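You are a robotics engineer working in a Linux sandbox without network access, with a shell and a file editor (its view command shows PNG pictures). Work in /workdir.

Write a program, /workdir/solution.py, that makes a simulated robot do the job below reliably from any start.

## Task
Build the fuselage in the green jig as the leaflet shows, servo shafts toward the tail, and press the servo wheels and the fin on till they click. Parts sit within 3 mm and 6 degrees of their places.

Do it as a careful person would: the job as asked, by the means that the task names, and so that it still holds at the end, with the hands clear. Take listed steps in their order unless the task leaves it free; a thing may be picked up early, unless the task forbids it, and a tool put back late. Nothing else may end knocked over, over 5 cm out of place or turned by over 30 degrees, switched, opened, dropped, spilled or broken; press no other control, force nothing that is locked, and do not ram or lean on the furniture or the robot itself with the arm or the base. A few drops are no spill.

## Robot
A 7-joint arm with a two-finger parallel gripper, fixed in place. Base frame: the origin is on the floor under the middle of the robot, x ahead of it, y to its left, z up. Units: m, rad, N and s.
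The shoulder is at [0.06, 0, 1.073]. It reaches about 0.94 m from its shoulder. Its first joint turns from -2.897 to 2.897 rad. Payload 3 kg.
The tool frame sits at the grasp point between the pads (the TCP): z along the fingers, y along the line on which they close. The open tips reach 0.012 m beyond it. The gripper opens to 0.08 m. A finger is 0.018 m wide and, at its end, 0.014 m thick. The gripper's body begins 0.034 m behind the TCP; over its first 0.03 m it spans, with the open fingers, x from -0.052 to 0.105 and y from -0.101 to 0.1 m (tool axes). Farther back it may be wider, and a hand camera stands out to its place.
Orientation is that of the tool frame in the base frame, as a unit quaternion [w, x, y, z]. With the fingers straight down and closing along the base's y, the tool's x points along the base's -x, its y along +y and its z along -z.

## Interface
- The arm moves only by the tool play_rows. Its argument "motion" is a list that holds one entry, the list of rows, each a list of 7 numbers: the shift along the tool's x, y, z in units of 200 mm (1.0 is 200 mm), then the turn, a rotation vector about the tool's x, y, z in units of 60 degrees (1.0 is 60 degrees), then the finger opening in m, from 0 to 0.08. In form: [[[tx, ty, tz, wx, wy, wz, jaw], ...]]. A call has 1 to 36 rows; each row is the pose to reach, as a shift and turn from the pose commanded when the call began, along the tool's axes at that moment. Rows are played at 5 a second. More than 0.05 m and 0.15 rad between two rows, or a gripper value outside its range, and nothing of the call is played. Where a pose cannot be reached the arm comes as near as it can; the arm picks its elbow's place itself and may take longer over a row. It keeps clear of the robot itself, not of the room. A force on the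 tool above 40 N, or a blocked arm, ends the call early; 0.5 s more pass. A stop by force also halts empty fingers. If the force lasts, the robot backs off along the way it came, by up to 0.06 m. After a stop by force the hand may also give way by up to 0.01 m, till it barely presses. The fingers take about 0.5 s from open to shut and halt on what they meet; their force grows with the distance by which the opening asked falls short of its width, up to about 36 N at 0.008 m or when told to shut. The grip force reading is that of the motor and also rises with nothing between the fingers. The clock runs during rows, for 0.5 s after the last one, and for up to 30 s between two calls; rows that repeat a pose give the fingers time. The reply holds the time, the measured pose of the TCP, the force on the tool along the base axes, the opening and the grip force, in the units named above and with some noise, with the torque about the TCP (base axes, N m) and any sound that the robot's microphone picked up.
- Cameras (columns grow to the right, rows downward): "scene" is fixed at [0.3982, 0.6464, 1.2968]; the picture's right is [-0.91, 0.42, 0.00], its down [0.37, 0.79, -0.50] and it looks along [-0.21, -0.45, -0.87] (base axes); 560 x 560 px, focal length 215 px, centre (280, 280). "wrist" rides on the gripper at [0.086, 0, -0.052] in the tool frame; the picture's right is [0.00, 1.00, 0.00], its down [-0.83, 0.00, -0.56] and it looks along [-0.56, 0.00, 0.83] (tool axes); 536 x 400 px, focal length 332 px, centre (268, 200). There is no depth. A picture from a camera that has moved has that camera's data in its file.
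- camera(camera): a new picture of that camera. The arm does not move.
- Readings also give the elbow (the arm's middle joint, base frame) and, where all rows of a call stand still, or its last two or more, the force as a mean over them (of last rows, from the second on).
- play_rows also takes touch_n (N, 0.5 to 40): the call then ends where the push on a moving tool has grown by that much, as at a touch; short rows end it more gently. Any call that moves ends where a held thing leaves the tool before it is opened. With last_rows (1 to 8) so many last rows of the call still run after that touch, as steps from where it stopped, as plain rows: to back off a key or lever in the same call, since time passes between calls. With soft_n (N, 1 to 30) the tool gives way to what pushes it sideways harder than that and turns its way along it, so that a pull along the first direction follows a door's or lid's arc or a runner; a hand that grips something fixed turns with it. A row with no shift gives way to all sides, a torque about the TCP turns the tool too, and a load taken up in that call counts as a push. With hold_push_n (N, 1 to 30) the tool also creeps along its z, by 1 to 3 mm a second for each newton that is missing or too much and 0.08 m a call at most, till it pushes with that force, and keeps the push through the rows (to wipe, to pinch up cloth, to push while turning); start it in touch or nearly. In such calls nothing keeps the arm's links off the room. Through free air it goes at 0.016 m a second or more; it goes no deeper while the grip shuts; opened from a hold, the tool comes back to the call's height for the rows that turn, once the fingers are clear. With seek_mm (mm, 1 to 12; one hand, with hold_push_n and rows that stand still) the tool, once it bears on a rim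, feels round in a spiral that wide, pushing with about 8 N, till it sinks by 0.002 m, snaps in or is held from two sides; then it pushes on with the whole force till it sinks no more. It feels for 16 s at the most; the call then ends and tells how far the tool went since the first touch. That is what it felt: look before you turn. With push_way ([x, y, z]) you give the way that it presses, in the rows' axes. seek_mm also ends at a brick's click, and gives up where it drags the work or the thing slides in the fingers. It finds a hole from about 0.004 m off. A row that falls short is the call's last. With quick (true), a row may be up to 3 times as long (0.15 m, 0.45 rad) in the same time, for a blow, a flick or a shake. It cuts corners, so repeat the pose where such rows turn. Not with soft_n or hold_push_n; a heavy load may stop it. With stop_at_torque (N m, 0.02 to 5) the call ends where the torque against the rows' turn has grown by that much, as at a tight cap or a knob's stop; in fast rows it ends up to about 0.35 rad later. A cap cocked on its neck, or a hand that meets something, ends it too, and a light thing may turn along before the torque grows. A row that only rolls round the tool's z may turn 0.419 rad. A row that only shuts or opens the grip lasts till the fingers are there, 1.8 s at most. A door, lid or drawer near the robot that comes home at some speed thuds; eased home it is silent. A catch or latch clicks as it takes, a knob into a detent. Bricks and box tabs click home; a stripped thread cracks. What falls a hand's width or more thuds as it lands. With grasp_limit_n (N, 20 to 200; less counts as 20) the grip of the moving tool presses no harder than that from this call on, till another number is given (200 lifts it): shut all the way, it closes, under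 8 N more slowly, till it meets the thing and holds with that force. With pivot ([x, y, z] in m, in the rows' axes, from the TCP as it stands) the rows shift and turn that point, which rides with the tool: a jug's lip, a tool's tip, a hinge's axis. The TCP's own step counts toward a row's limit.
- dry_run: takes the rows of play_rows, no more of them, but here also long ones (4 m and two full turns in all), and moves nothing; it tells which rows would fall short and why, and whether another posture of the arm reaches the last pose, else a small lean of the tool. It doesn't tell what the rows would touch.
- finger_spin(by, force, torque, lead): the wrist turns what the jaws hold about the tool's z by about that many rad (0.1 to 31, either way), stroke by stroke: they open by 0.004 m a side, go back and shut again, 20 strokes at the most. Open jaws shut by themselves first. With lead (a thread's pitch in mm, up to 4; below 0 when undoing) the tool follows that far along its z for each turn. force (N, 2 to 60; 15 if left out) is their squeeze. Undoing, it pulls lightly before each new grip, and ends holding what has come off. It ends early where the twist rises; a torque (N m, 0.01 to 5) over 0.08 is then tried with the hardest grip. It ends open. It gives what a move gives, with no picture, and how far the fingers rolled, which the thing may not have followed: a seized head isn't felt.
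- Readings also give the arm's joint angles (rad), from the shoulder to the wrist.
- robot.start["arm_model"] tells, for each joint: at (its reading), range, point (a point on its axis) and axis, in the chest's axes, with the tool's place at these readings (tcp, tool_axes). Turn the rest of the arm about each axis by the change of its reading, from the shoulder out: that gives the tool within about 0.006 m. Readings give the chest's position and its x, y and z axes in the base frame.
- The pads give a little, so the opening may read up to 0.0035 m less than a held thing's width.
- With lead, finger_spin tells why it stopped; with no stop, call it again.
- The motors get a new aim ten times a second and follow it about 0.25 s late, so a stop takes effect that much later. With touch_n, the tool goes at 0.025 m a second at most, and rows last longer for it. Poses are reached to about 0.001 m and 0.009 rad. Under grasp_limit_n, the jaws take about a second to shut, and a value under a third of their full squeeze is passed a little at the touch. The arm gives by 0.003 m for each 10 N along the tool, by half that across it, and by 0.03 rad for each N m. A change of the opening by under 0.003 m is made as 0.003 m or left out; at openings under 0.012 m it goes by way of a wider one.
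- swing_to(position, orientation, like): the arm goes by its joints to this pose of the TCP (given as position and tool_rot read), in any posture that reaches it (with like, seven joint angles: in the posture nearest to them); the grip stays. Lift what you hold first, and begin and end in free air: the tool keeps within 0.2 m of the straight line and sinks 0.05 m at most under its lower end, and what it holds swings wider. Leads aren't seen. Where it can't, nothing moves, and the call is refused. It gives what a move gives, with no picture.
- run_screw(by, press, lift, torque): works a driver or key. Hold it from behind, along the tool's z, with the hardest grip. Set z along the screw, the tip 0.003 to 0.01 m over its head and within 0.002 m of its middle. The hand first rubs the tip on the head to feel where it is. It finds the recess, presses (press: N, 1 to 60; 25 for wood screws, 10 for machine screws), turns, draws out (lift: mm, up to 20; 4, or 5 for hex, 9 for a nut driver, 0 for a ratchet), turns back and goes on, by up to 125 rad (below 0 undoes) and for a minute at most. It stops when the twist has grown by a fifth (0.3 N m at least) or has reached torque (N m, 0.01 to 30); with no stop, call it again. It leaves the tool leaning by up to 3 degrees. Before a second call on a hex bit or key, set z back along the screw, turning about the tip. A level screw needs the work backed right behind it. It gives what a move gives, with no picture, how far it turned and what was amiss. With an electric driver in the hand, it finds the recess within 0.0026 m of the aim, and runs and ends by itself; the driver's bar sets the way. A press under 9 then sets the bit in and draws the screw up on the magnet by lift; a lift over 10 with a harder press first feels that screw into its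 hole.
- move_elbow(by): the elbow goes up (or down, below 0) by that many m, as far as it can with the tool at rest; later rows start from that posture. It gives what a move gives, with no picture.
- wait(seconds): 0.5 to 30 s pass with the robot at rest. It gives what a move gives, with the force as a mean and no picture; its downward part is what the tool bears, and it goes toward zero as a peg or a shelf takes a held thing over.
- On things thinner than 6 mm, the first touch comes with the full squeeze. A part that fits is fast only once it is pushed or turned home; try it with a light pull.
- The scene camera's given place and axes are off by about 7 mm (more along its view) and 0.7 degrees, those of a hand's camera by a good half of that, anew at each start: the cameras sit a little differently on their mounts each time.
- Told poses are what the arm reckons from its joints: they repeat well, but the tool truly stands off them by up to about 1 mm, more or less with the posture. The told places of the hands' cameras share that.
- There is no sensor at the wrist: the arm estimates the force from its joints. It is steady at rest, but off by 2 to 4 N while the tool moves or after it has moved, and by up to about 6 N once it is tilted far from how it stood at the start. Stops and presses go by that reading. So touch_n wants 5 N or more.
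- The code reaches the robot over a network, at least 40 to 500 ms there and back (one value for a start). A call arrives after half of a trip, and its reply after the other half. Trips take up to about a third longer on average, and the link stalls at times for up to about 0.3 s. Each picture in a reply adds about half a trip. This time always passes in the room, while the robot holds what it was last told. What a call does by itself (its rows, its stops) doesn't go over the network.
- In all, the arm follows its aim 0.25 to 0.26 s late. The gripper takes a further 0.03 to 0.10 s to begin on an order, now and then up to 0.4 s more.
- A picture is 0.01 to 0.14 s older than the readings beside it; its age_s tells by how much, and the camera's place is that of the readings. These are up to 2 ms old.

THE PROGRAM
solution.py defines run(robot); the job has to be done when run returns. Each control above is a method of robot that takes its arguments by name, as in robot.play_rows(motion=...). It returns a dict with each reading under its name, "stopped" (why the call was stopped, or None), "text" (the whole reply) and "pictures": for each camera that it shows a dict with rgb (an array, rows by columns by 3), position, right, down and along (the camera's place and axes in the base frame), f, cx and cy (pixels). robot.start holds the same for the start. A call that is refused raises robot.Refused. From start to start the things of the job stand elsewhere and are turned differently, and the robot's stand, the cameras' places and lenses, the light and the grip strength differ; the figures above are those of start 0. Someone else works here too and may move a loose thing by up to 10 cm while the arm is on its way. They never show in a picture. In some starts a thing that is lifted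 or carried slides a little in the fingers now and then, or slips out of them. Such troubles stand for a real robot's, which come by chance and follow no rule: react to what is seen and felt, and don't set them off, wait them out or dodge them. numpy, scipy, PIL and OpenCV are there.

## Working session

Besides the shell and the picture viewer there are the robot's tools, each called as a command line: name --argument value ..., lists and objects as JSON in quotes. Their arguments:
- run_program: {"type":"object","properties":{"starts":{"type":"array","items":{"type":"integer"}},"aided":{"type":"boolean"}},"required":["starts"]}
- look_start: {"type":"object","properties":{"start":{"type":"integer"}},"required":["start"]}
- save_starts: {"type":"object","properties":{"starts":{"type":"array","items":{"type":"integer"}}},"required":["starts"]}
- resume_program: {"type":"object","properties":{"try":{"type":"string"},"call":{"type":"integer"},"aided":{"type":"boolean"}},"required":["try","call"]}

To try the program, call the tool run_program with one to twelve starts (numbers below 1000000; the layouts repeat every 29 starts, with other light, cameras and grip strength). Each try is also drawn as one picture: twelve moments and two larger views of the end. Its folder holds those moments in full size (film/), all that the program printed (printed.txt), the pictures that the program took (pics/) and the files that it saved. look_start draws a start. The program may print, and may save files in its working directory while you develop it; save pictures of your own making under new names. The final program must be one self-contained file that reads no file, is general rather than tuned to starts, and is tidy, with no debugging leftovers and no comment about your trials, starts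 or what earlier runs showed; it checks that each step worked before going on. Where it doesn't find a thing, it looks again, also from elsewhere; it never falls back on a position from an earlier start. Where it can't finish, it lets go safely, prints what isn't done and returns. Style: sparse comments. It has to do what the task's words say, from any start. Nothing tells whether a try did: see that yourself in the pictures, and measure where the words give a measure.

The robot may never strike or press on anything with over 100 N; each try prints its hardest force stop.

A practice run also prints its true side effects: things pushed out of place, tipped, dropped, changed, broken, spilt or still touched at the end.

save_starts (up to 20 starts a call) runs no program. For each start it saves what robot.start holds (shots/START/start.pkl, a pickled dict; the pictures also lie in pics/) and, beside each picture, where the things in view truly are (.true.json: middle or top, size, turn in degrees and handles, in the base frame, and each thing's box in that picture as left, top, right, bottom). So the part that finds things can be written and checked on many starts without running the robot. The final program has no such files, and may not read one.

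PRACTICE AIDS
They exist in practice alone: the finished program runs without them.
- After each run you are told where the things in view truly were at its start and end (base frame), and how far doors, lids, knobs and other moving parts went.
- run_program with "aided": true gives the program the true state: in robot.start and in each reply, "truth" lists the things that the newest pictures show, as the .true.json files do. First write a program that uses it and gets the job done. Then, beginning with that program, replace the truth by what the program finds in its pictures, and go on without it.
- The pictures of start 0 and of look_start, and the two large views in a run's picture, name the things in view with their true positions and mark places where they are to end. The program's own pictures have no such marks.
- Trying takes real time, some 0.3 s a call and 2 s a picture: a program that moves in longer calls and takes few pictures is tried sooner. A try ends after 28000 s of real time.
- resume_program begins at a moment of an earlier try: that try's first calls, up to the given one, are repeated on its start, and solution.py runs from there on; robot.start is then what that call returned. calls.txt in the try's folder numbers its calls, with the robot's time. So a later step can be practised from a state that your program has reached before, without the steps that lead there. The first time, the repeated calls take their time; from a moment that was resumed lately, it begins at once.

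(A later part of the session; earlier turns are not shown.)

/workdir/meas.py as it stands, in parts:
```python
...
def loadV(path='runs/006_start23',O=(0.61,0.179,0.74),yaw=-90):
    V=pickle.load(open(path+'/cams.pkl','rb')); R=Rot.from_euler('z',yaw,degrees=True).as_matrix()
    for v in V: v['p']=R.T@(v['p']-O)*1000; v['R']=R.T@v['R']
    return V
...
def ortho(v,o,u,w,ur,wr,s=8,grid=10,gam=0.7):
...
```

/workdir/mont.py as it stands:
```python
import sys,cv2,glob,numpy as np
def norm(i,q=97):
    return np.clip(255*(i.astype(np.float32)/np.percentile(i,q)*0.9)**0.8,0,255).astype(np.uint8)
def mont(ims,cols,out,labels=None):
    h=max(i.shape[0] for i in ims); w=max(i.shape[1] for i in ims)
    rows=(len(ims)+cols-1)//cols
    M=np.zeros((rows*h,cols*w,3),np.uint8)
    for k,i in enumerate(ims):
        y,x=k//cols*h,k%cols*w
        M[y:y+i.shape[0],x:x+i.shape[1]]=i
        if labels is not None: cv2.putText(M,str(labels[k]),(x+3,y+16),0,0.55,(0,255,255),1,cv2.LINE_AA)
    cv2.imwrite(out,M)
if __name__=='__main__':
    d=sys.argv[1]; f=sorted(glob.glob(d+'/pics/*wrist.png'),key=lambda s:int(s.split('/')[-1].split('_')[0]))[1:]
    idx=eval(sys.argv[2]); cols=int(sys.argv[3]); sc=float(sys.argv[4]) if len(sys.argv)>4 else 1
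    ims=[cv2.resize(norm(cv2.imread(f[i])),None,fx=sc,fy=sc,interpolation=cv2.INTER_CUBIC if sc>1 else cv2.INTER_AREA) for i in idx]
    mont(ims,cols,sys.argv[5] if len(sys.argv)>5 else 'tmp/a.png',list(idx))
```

View /workdir/tmp/a.png

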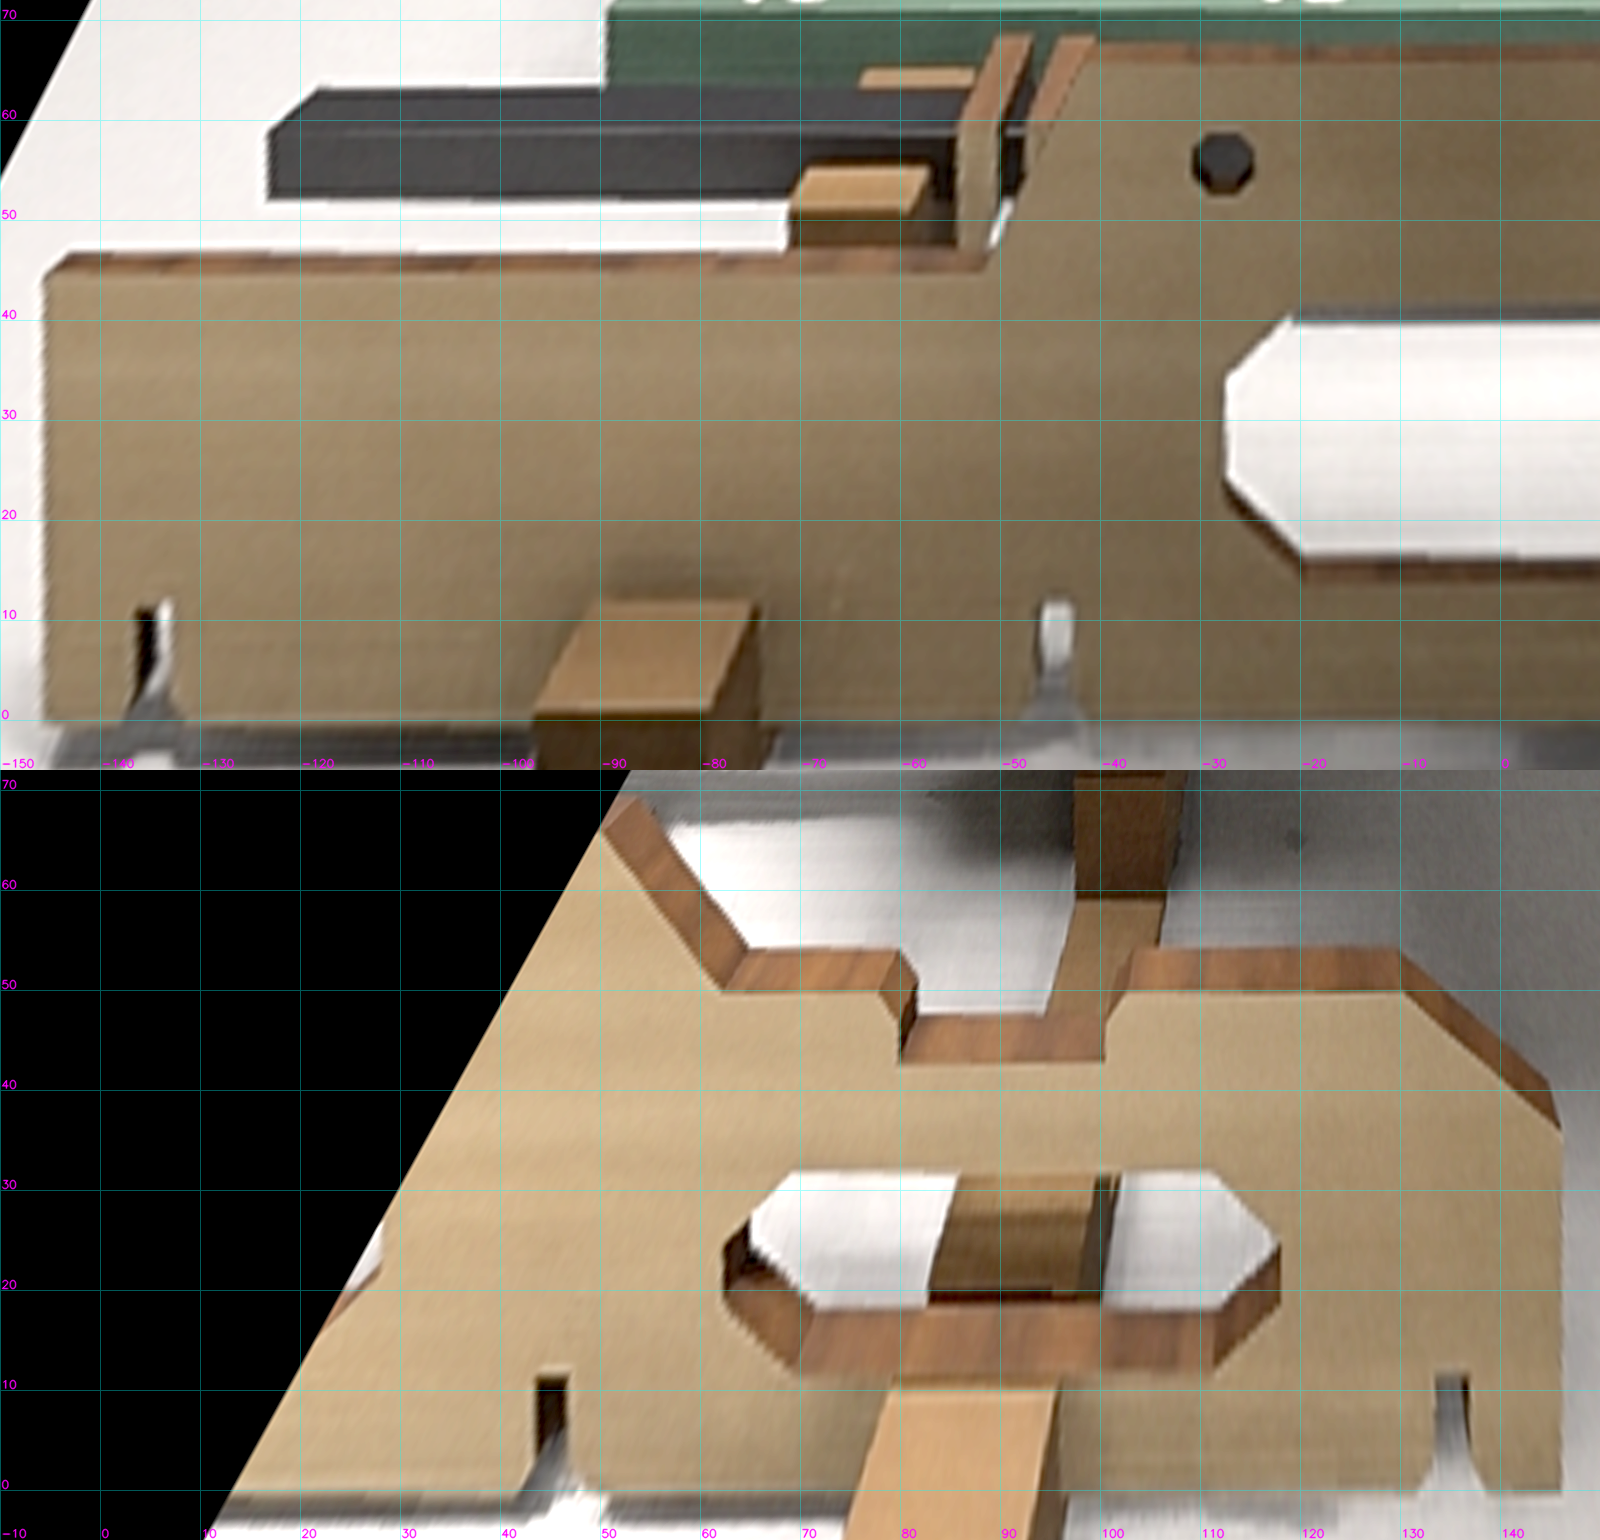

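View /workdir/tmp/b.png

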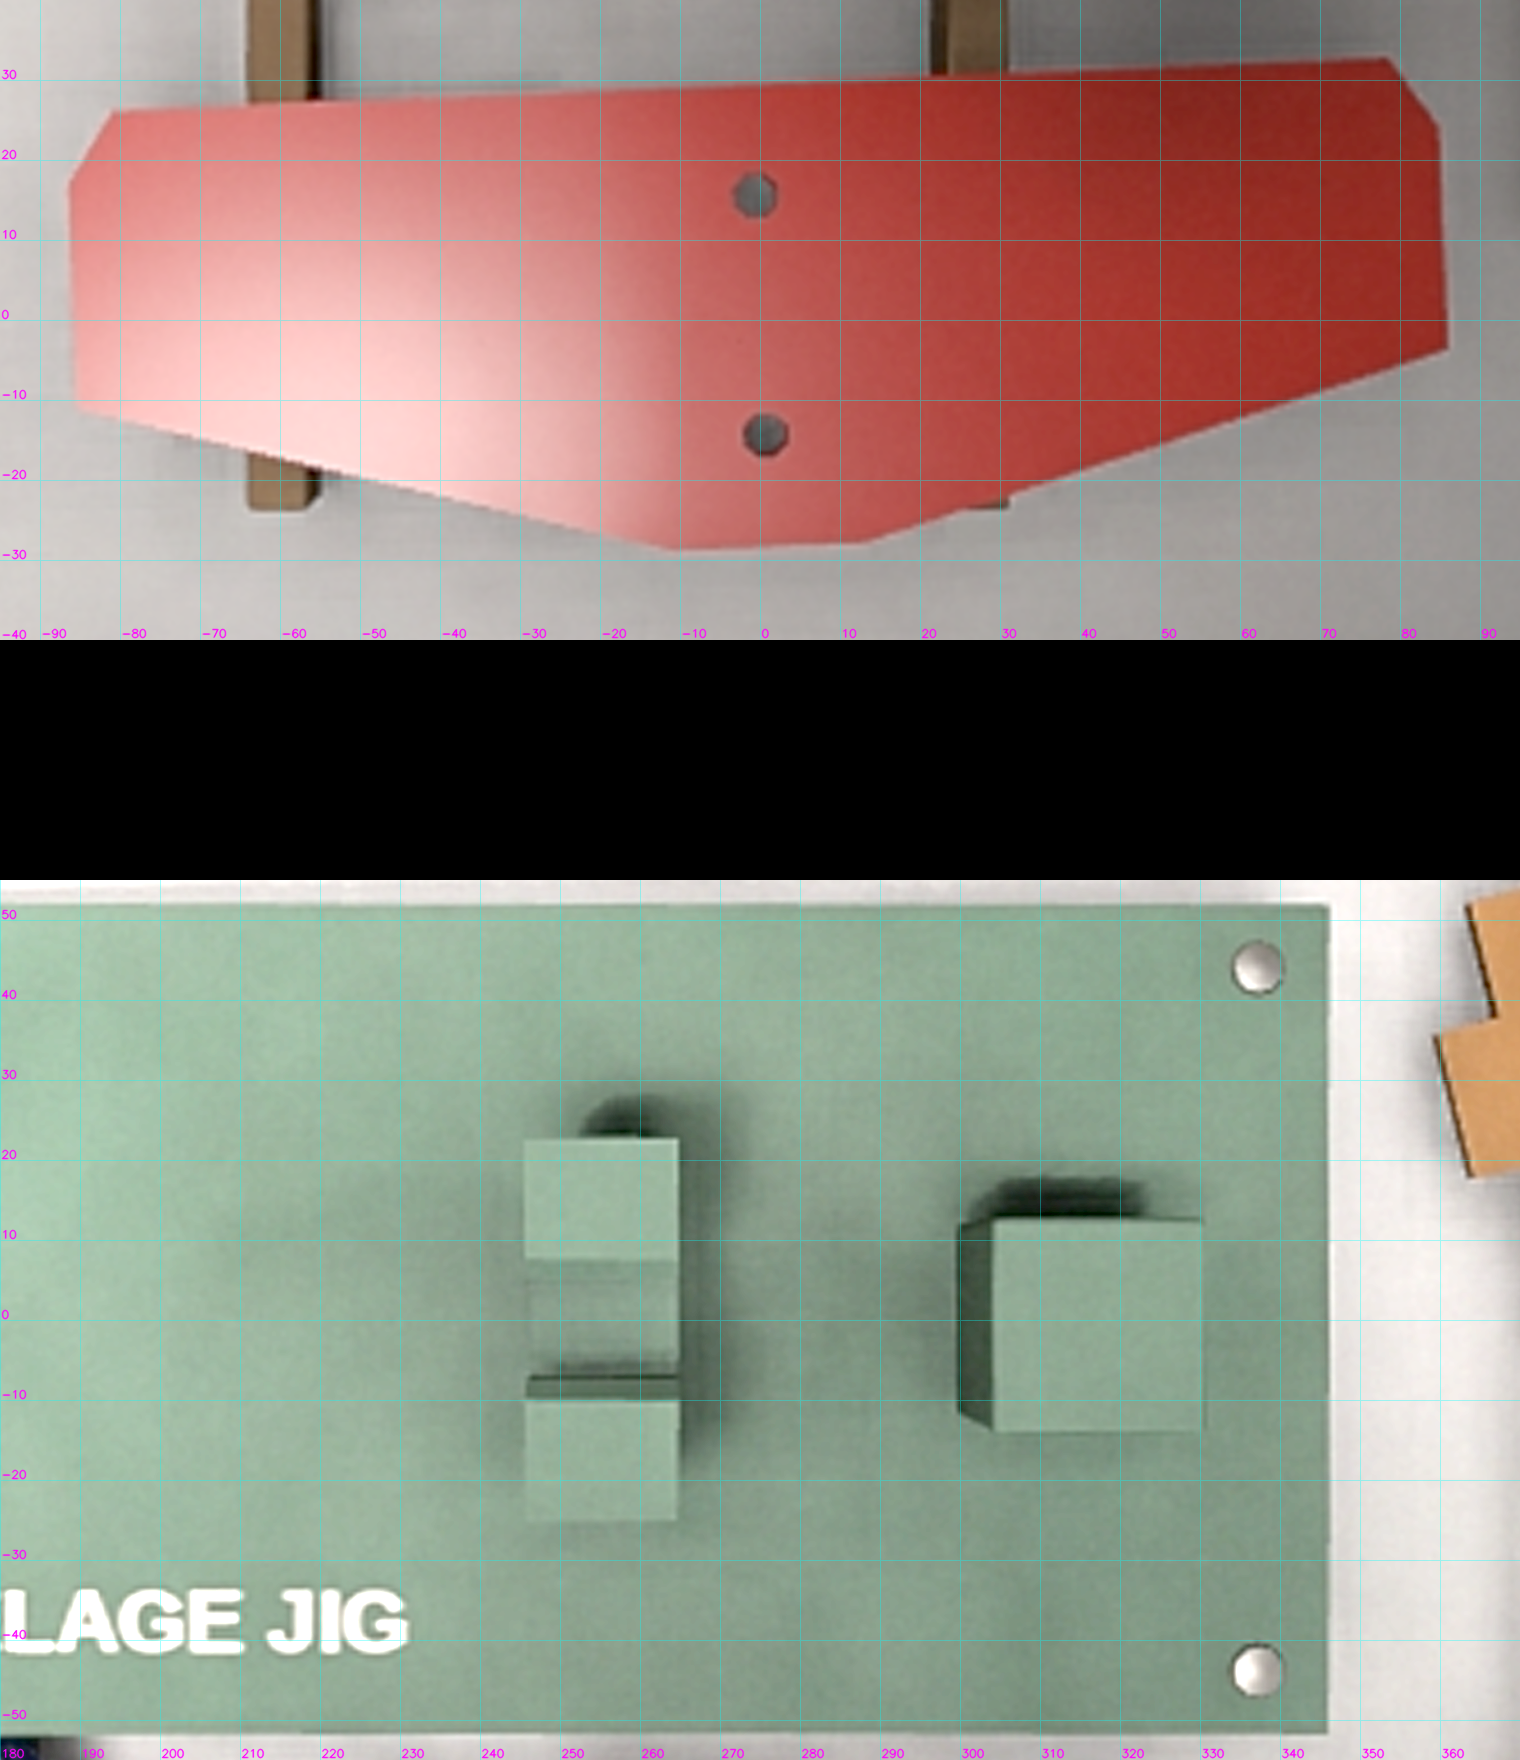

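```bash
cd /workdir; cat > tmp/t.py <<'E'
import sys; sys.path.insert(0,'.')
from meas import *
V=loadV()
X,Y,Z=np.eye(3)
a=ortho(V[53],(0,-203,30),X,Y,(20,135),(-30,30),7)
b=ortho(V[54],(0,-203,30),X,Y,(-205,-90),(-30,30),7)
c=ortho(V[52],(0,-208,0),X,Z,(20,135),(0,60),7)
d=ortho(V[26],(0,-208,0),X,Z,(-205,-90),(0,60),7)
e=ortho(V[30],(257,-205,20),X,Y,(-57,58),(-45,45),7)
f=ortho(V[33],(455,-250,5),X,Y,(-65,50),(-45,45),7)
cv2.imwrite('tmp/a.png',np.vstack([np.hstack([a,b]),np.hstack([c,d]),np.hstack([e,f])]))
a=ortho(V[2],(0,0,5),X,Y,(170,570),(-380,70),2.2,20)
b=ortho(V[0],(0,0,5),X,Y,(-230,100),(-380,70),2.2,20)
cv2.imwrite('tmp/b.png',np.hstack([b,a]))
E
python3 tmp/t.py
```

```text
(no output)
```

View /workdir/tmp/a.png

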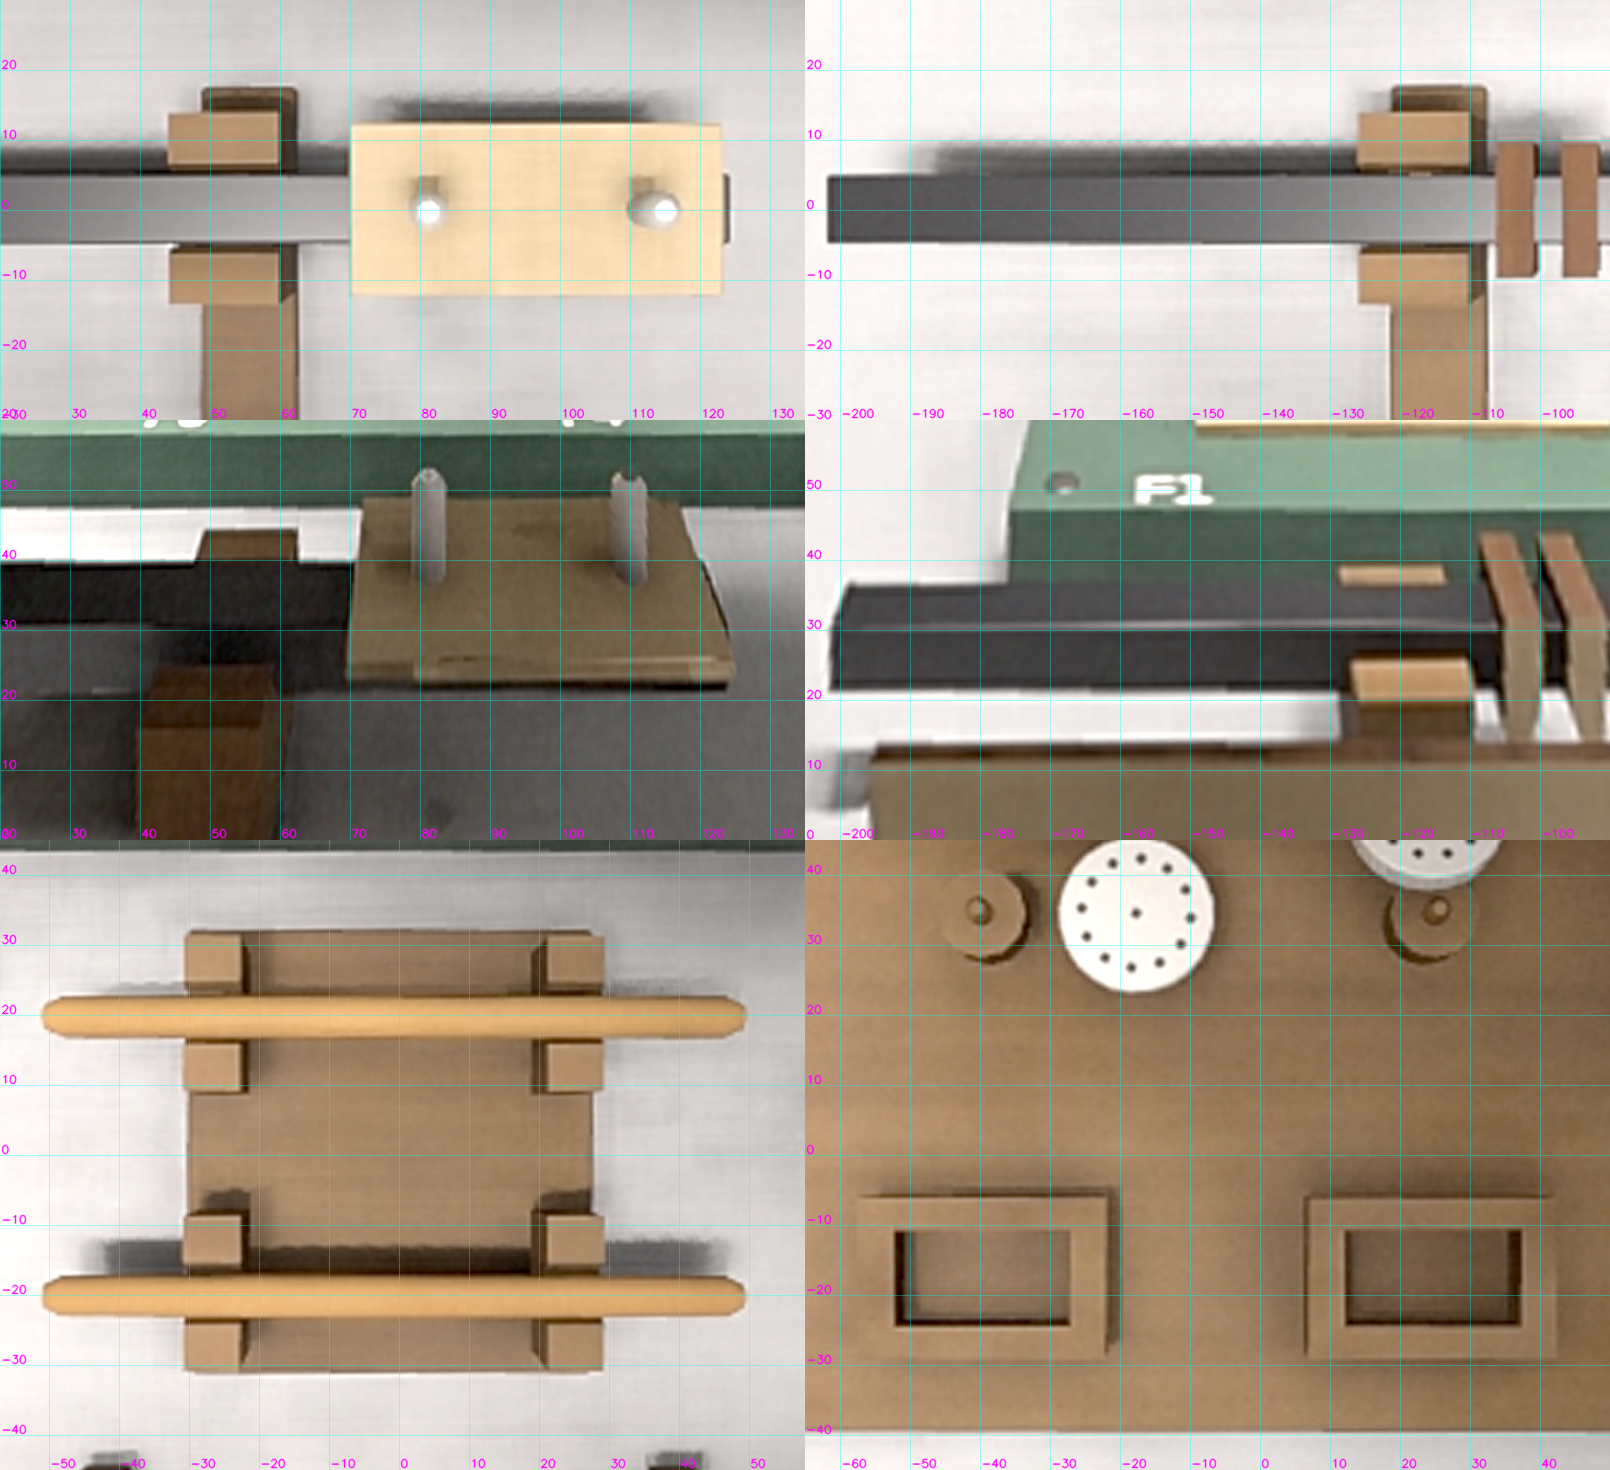

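View /workdir/tmp/b.png

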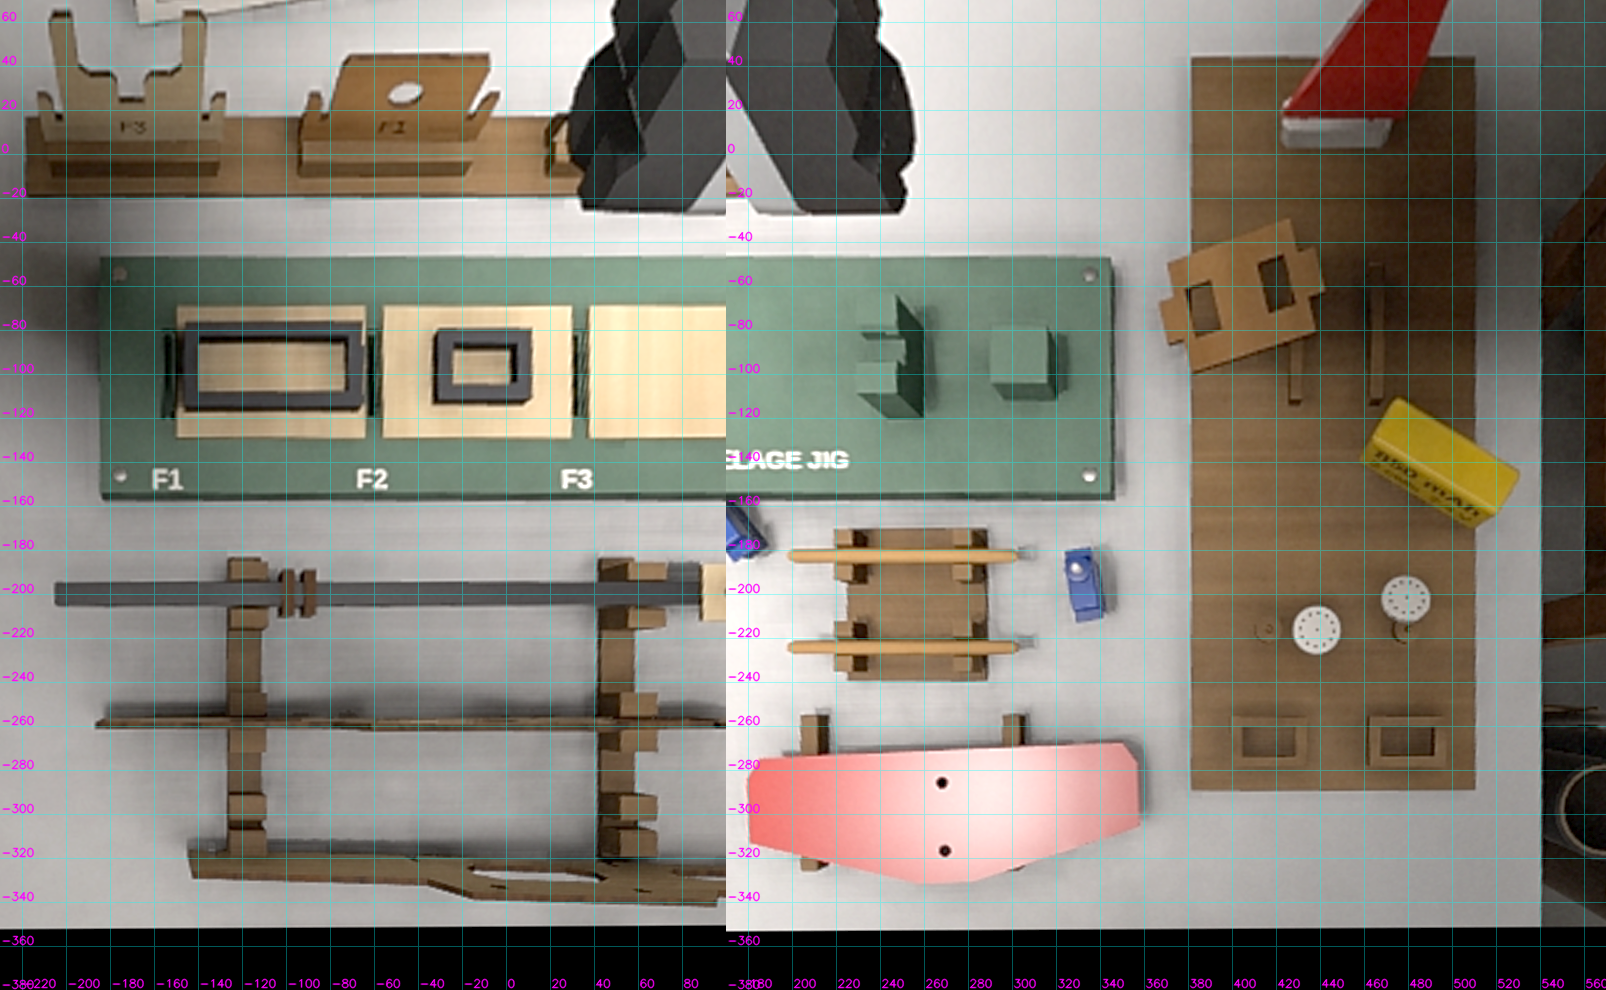

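```bash
cd /workdir; cat > tmp/t.py <<'E'
import sys; sys.path.insert(0,'.')
from meas import *
V=loadV()
X,Y,Z=np.eye(3)
def fr(yaw): a=np.radians(yaw); return np.array([np.cos(a),np.sin(a),0]),np.array([-np.sin(a),np.cos(a),0])
u,w=fr(128); o=np.array([176.3,-171.7,1])
a=ortho(V[49],o+w*6,u,Z,(-22,22),(-4,40),12,5)
b=ortho(V[50],o+Z*22,u,w,(-22,22),(-22,22),12,5)
c=ortho(V[51],o+u*11,w,Z,(-22,22),(-4,40),12,5)
d=ortho(V[40],(447,4,5),X,Z,(-40,60),(-5,85),5.3,10)
e=ortho(V[39],(447,6,5),X,Y,(-44,44),(-44,44),6,10)
u,w=fr(161); o=np.array([370.5,174,1])
f=ortho(V[42],o+w*18,u,Z,(-50,50),(-20,50),5.3,10)
g=ortho(V[41],o+Z*6,u,w,(-50,50),(-45,45),5.3,10)
u,w=fr(103); n=Rot.from_rotvec(u*0).apply(Z)
h=ortho(V[48],(438,-215,5),Y,Z,(-22,22),(-14,30),12,5)
i=ortho(V[46],(425,6,5),Y,Z,(-22,22),(-14,30),12,5)
mont([a,b,c,d,e,f,g,h,i],3,'tmp/a.png')
E
python3 tmp/t.py
```

```text
(no output)
```

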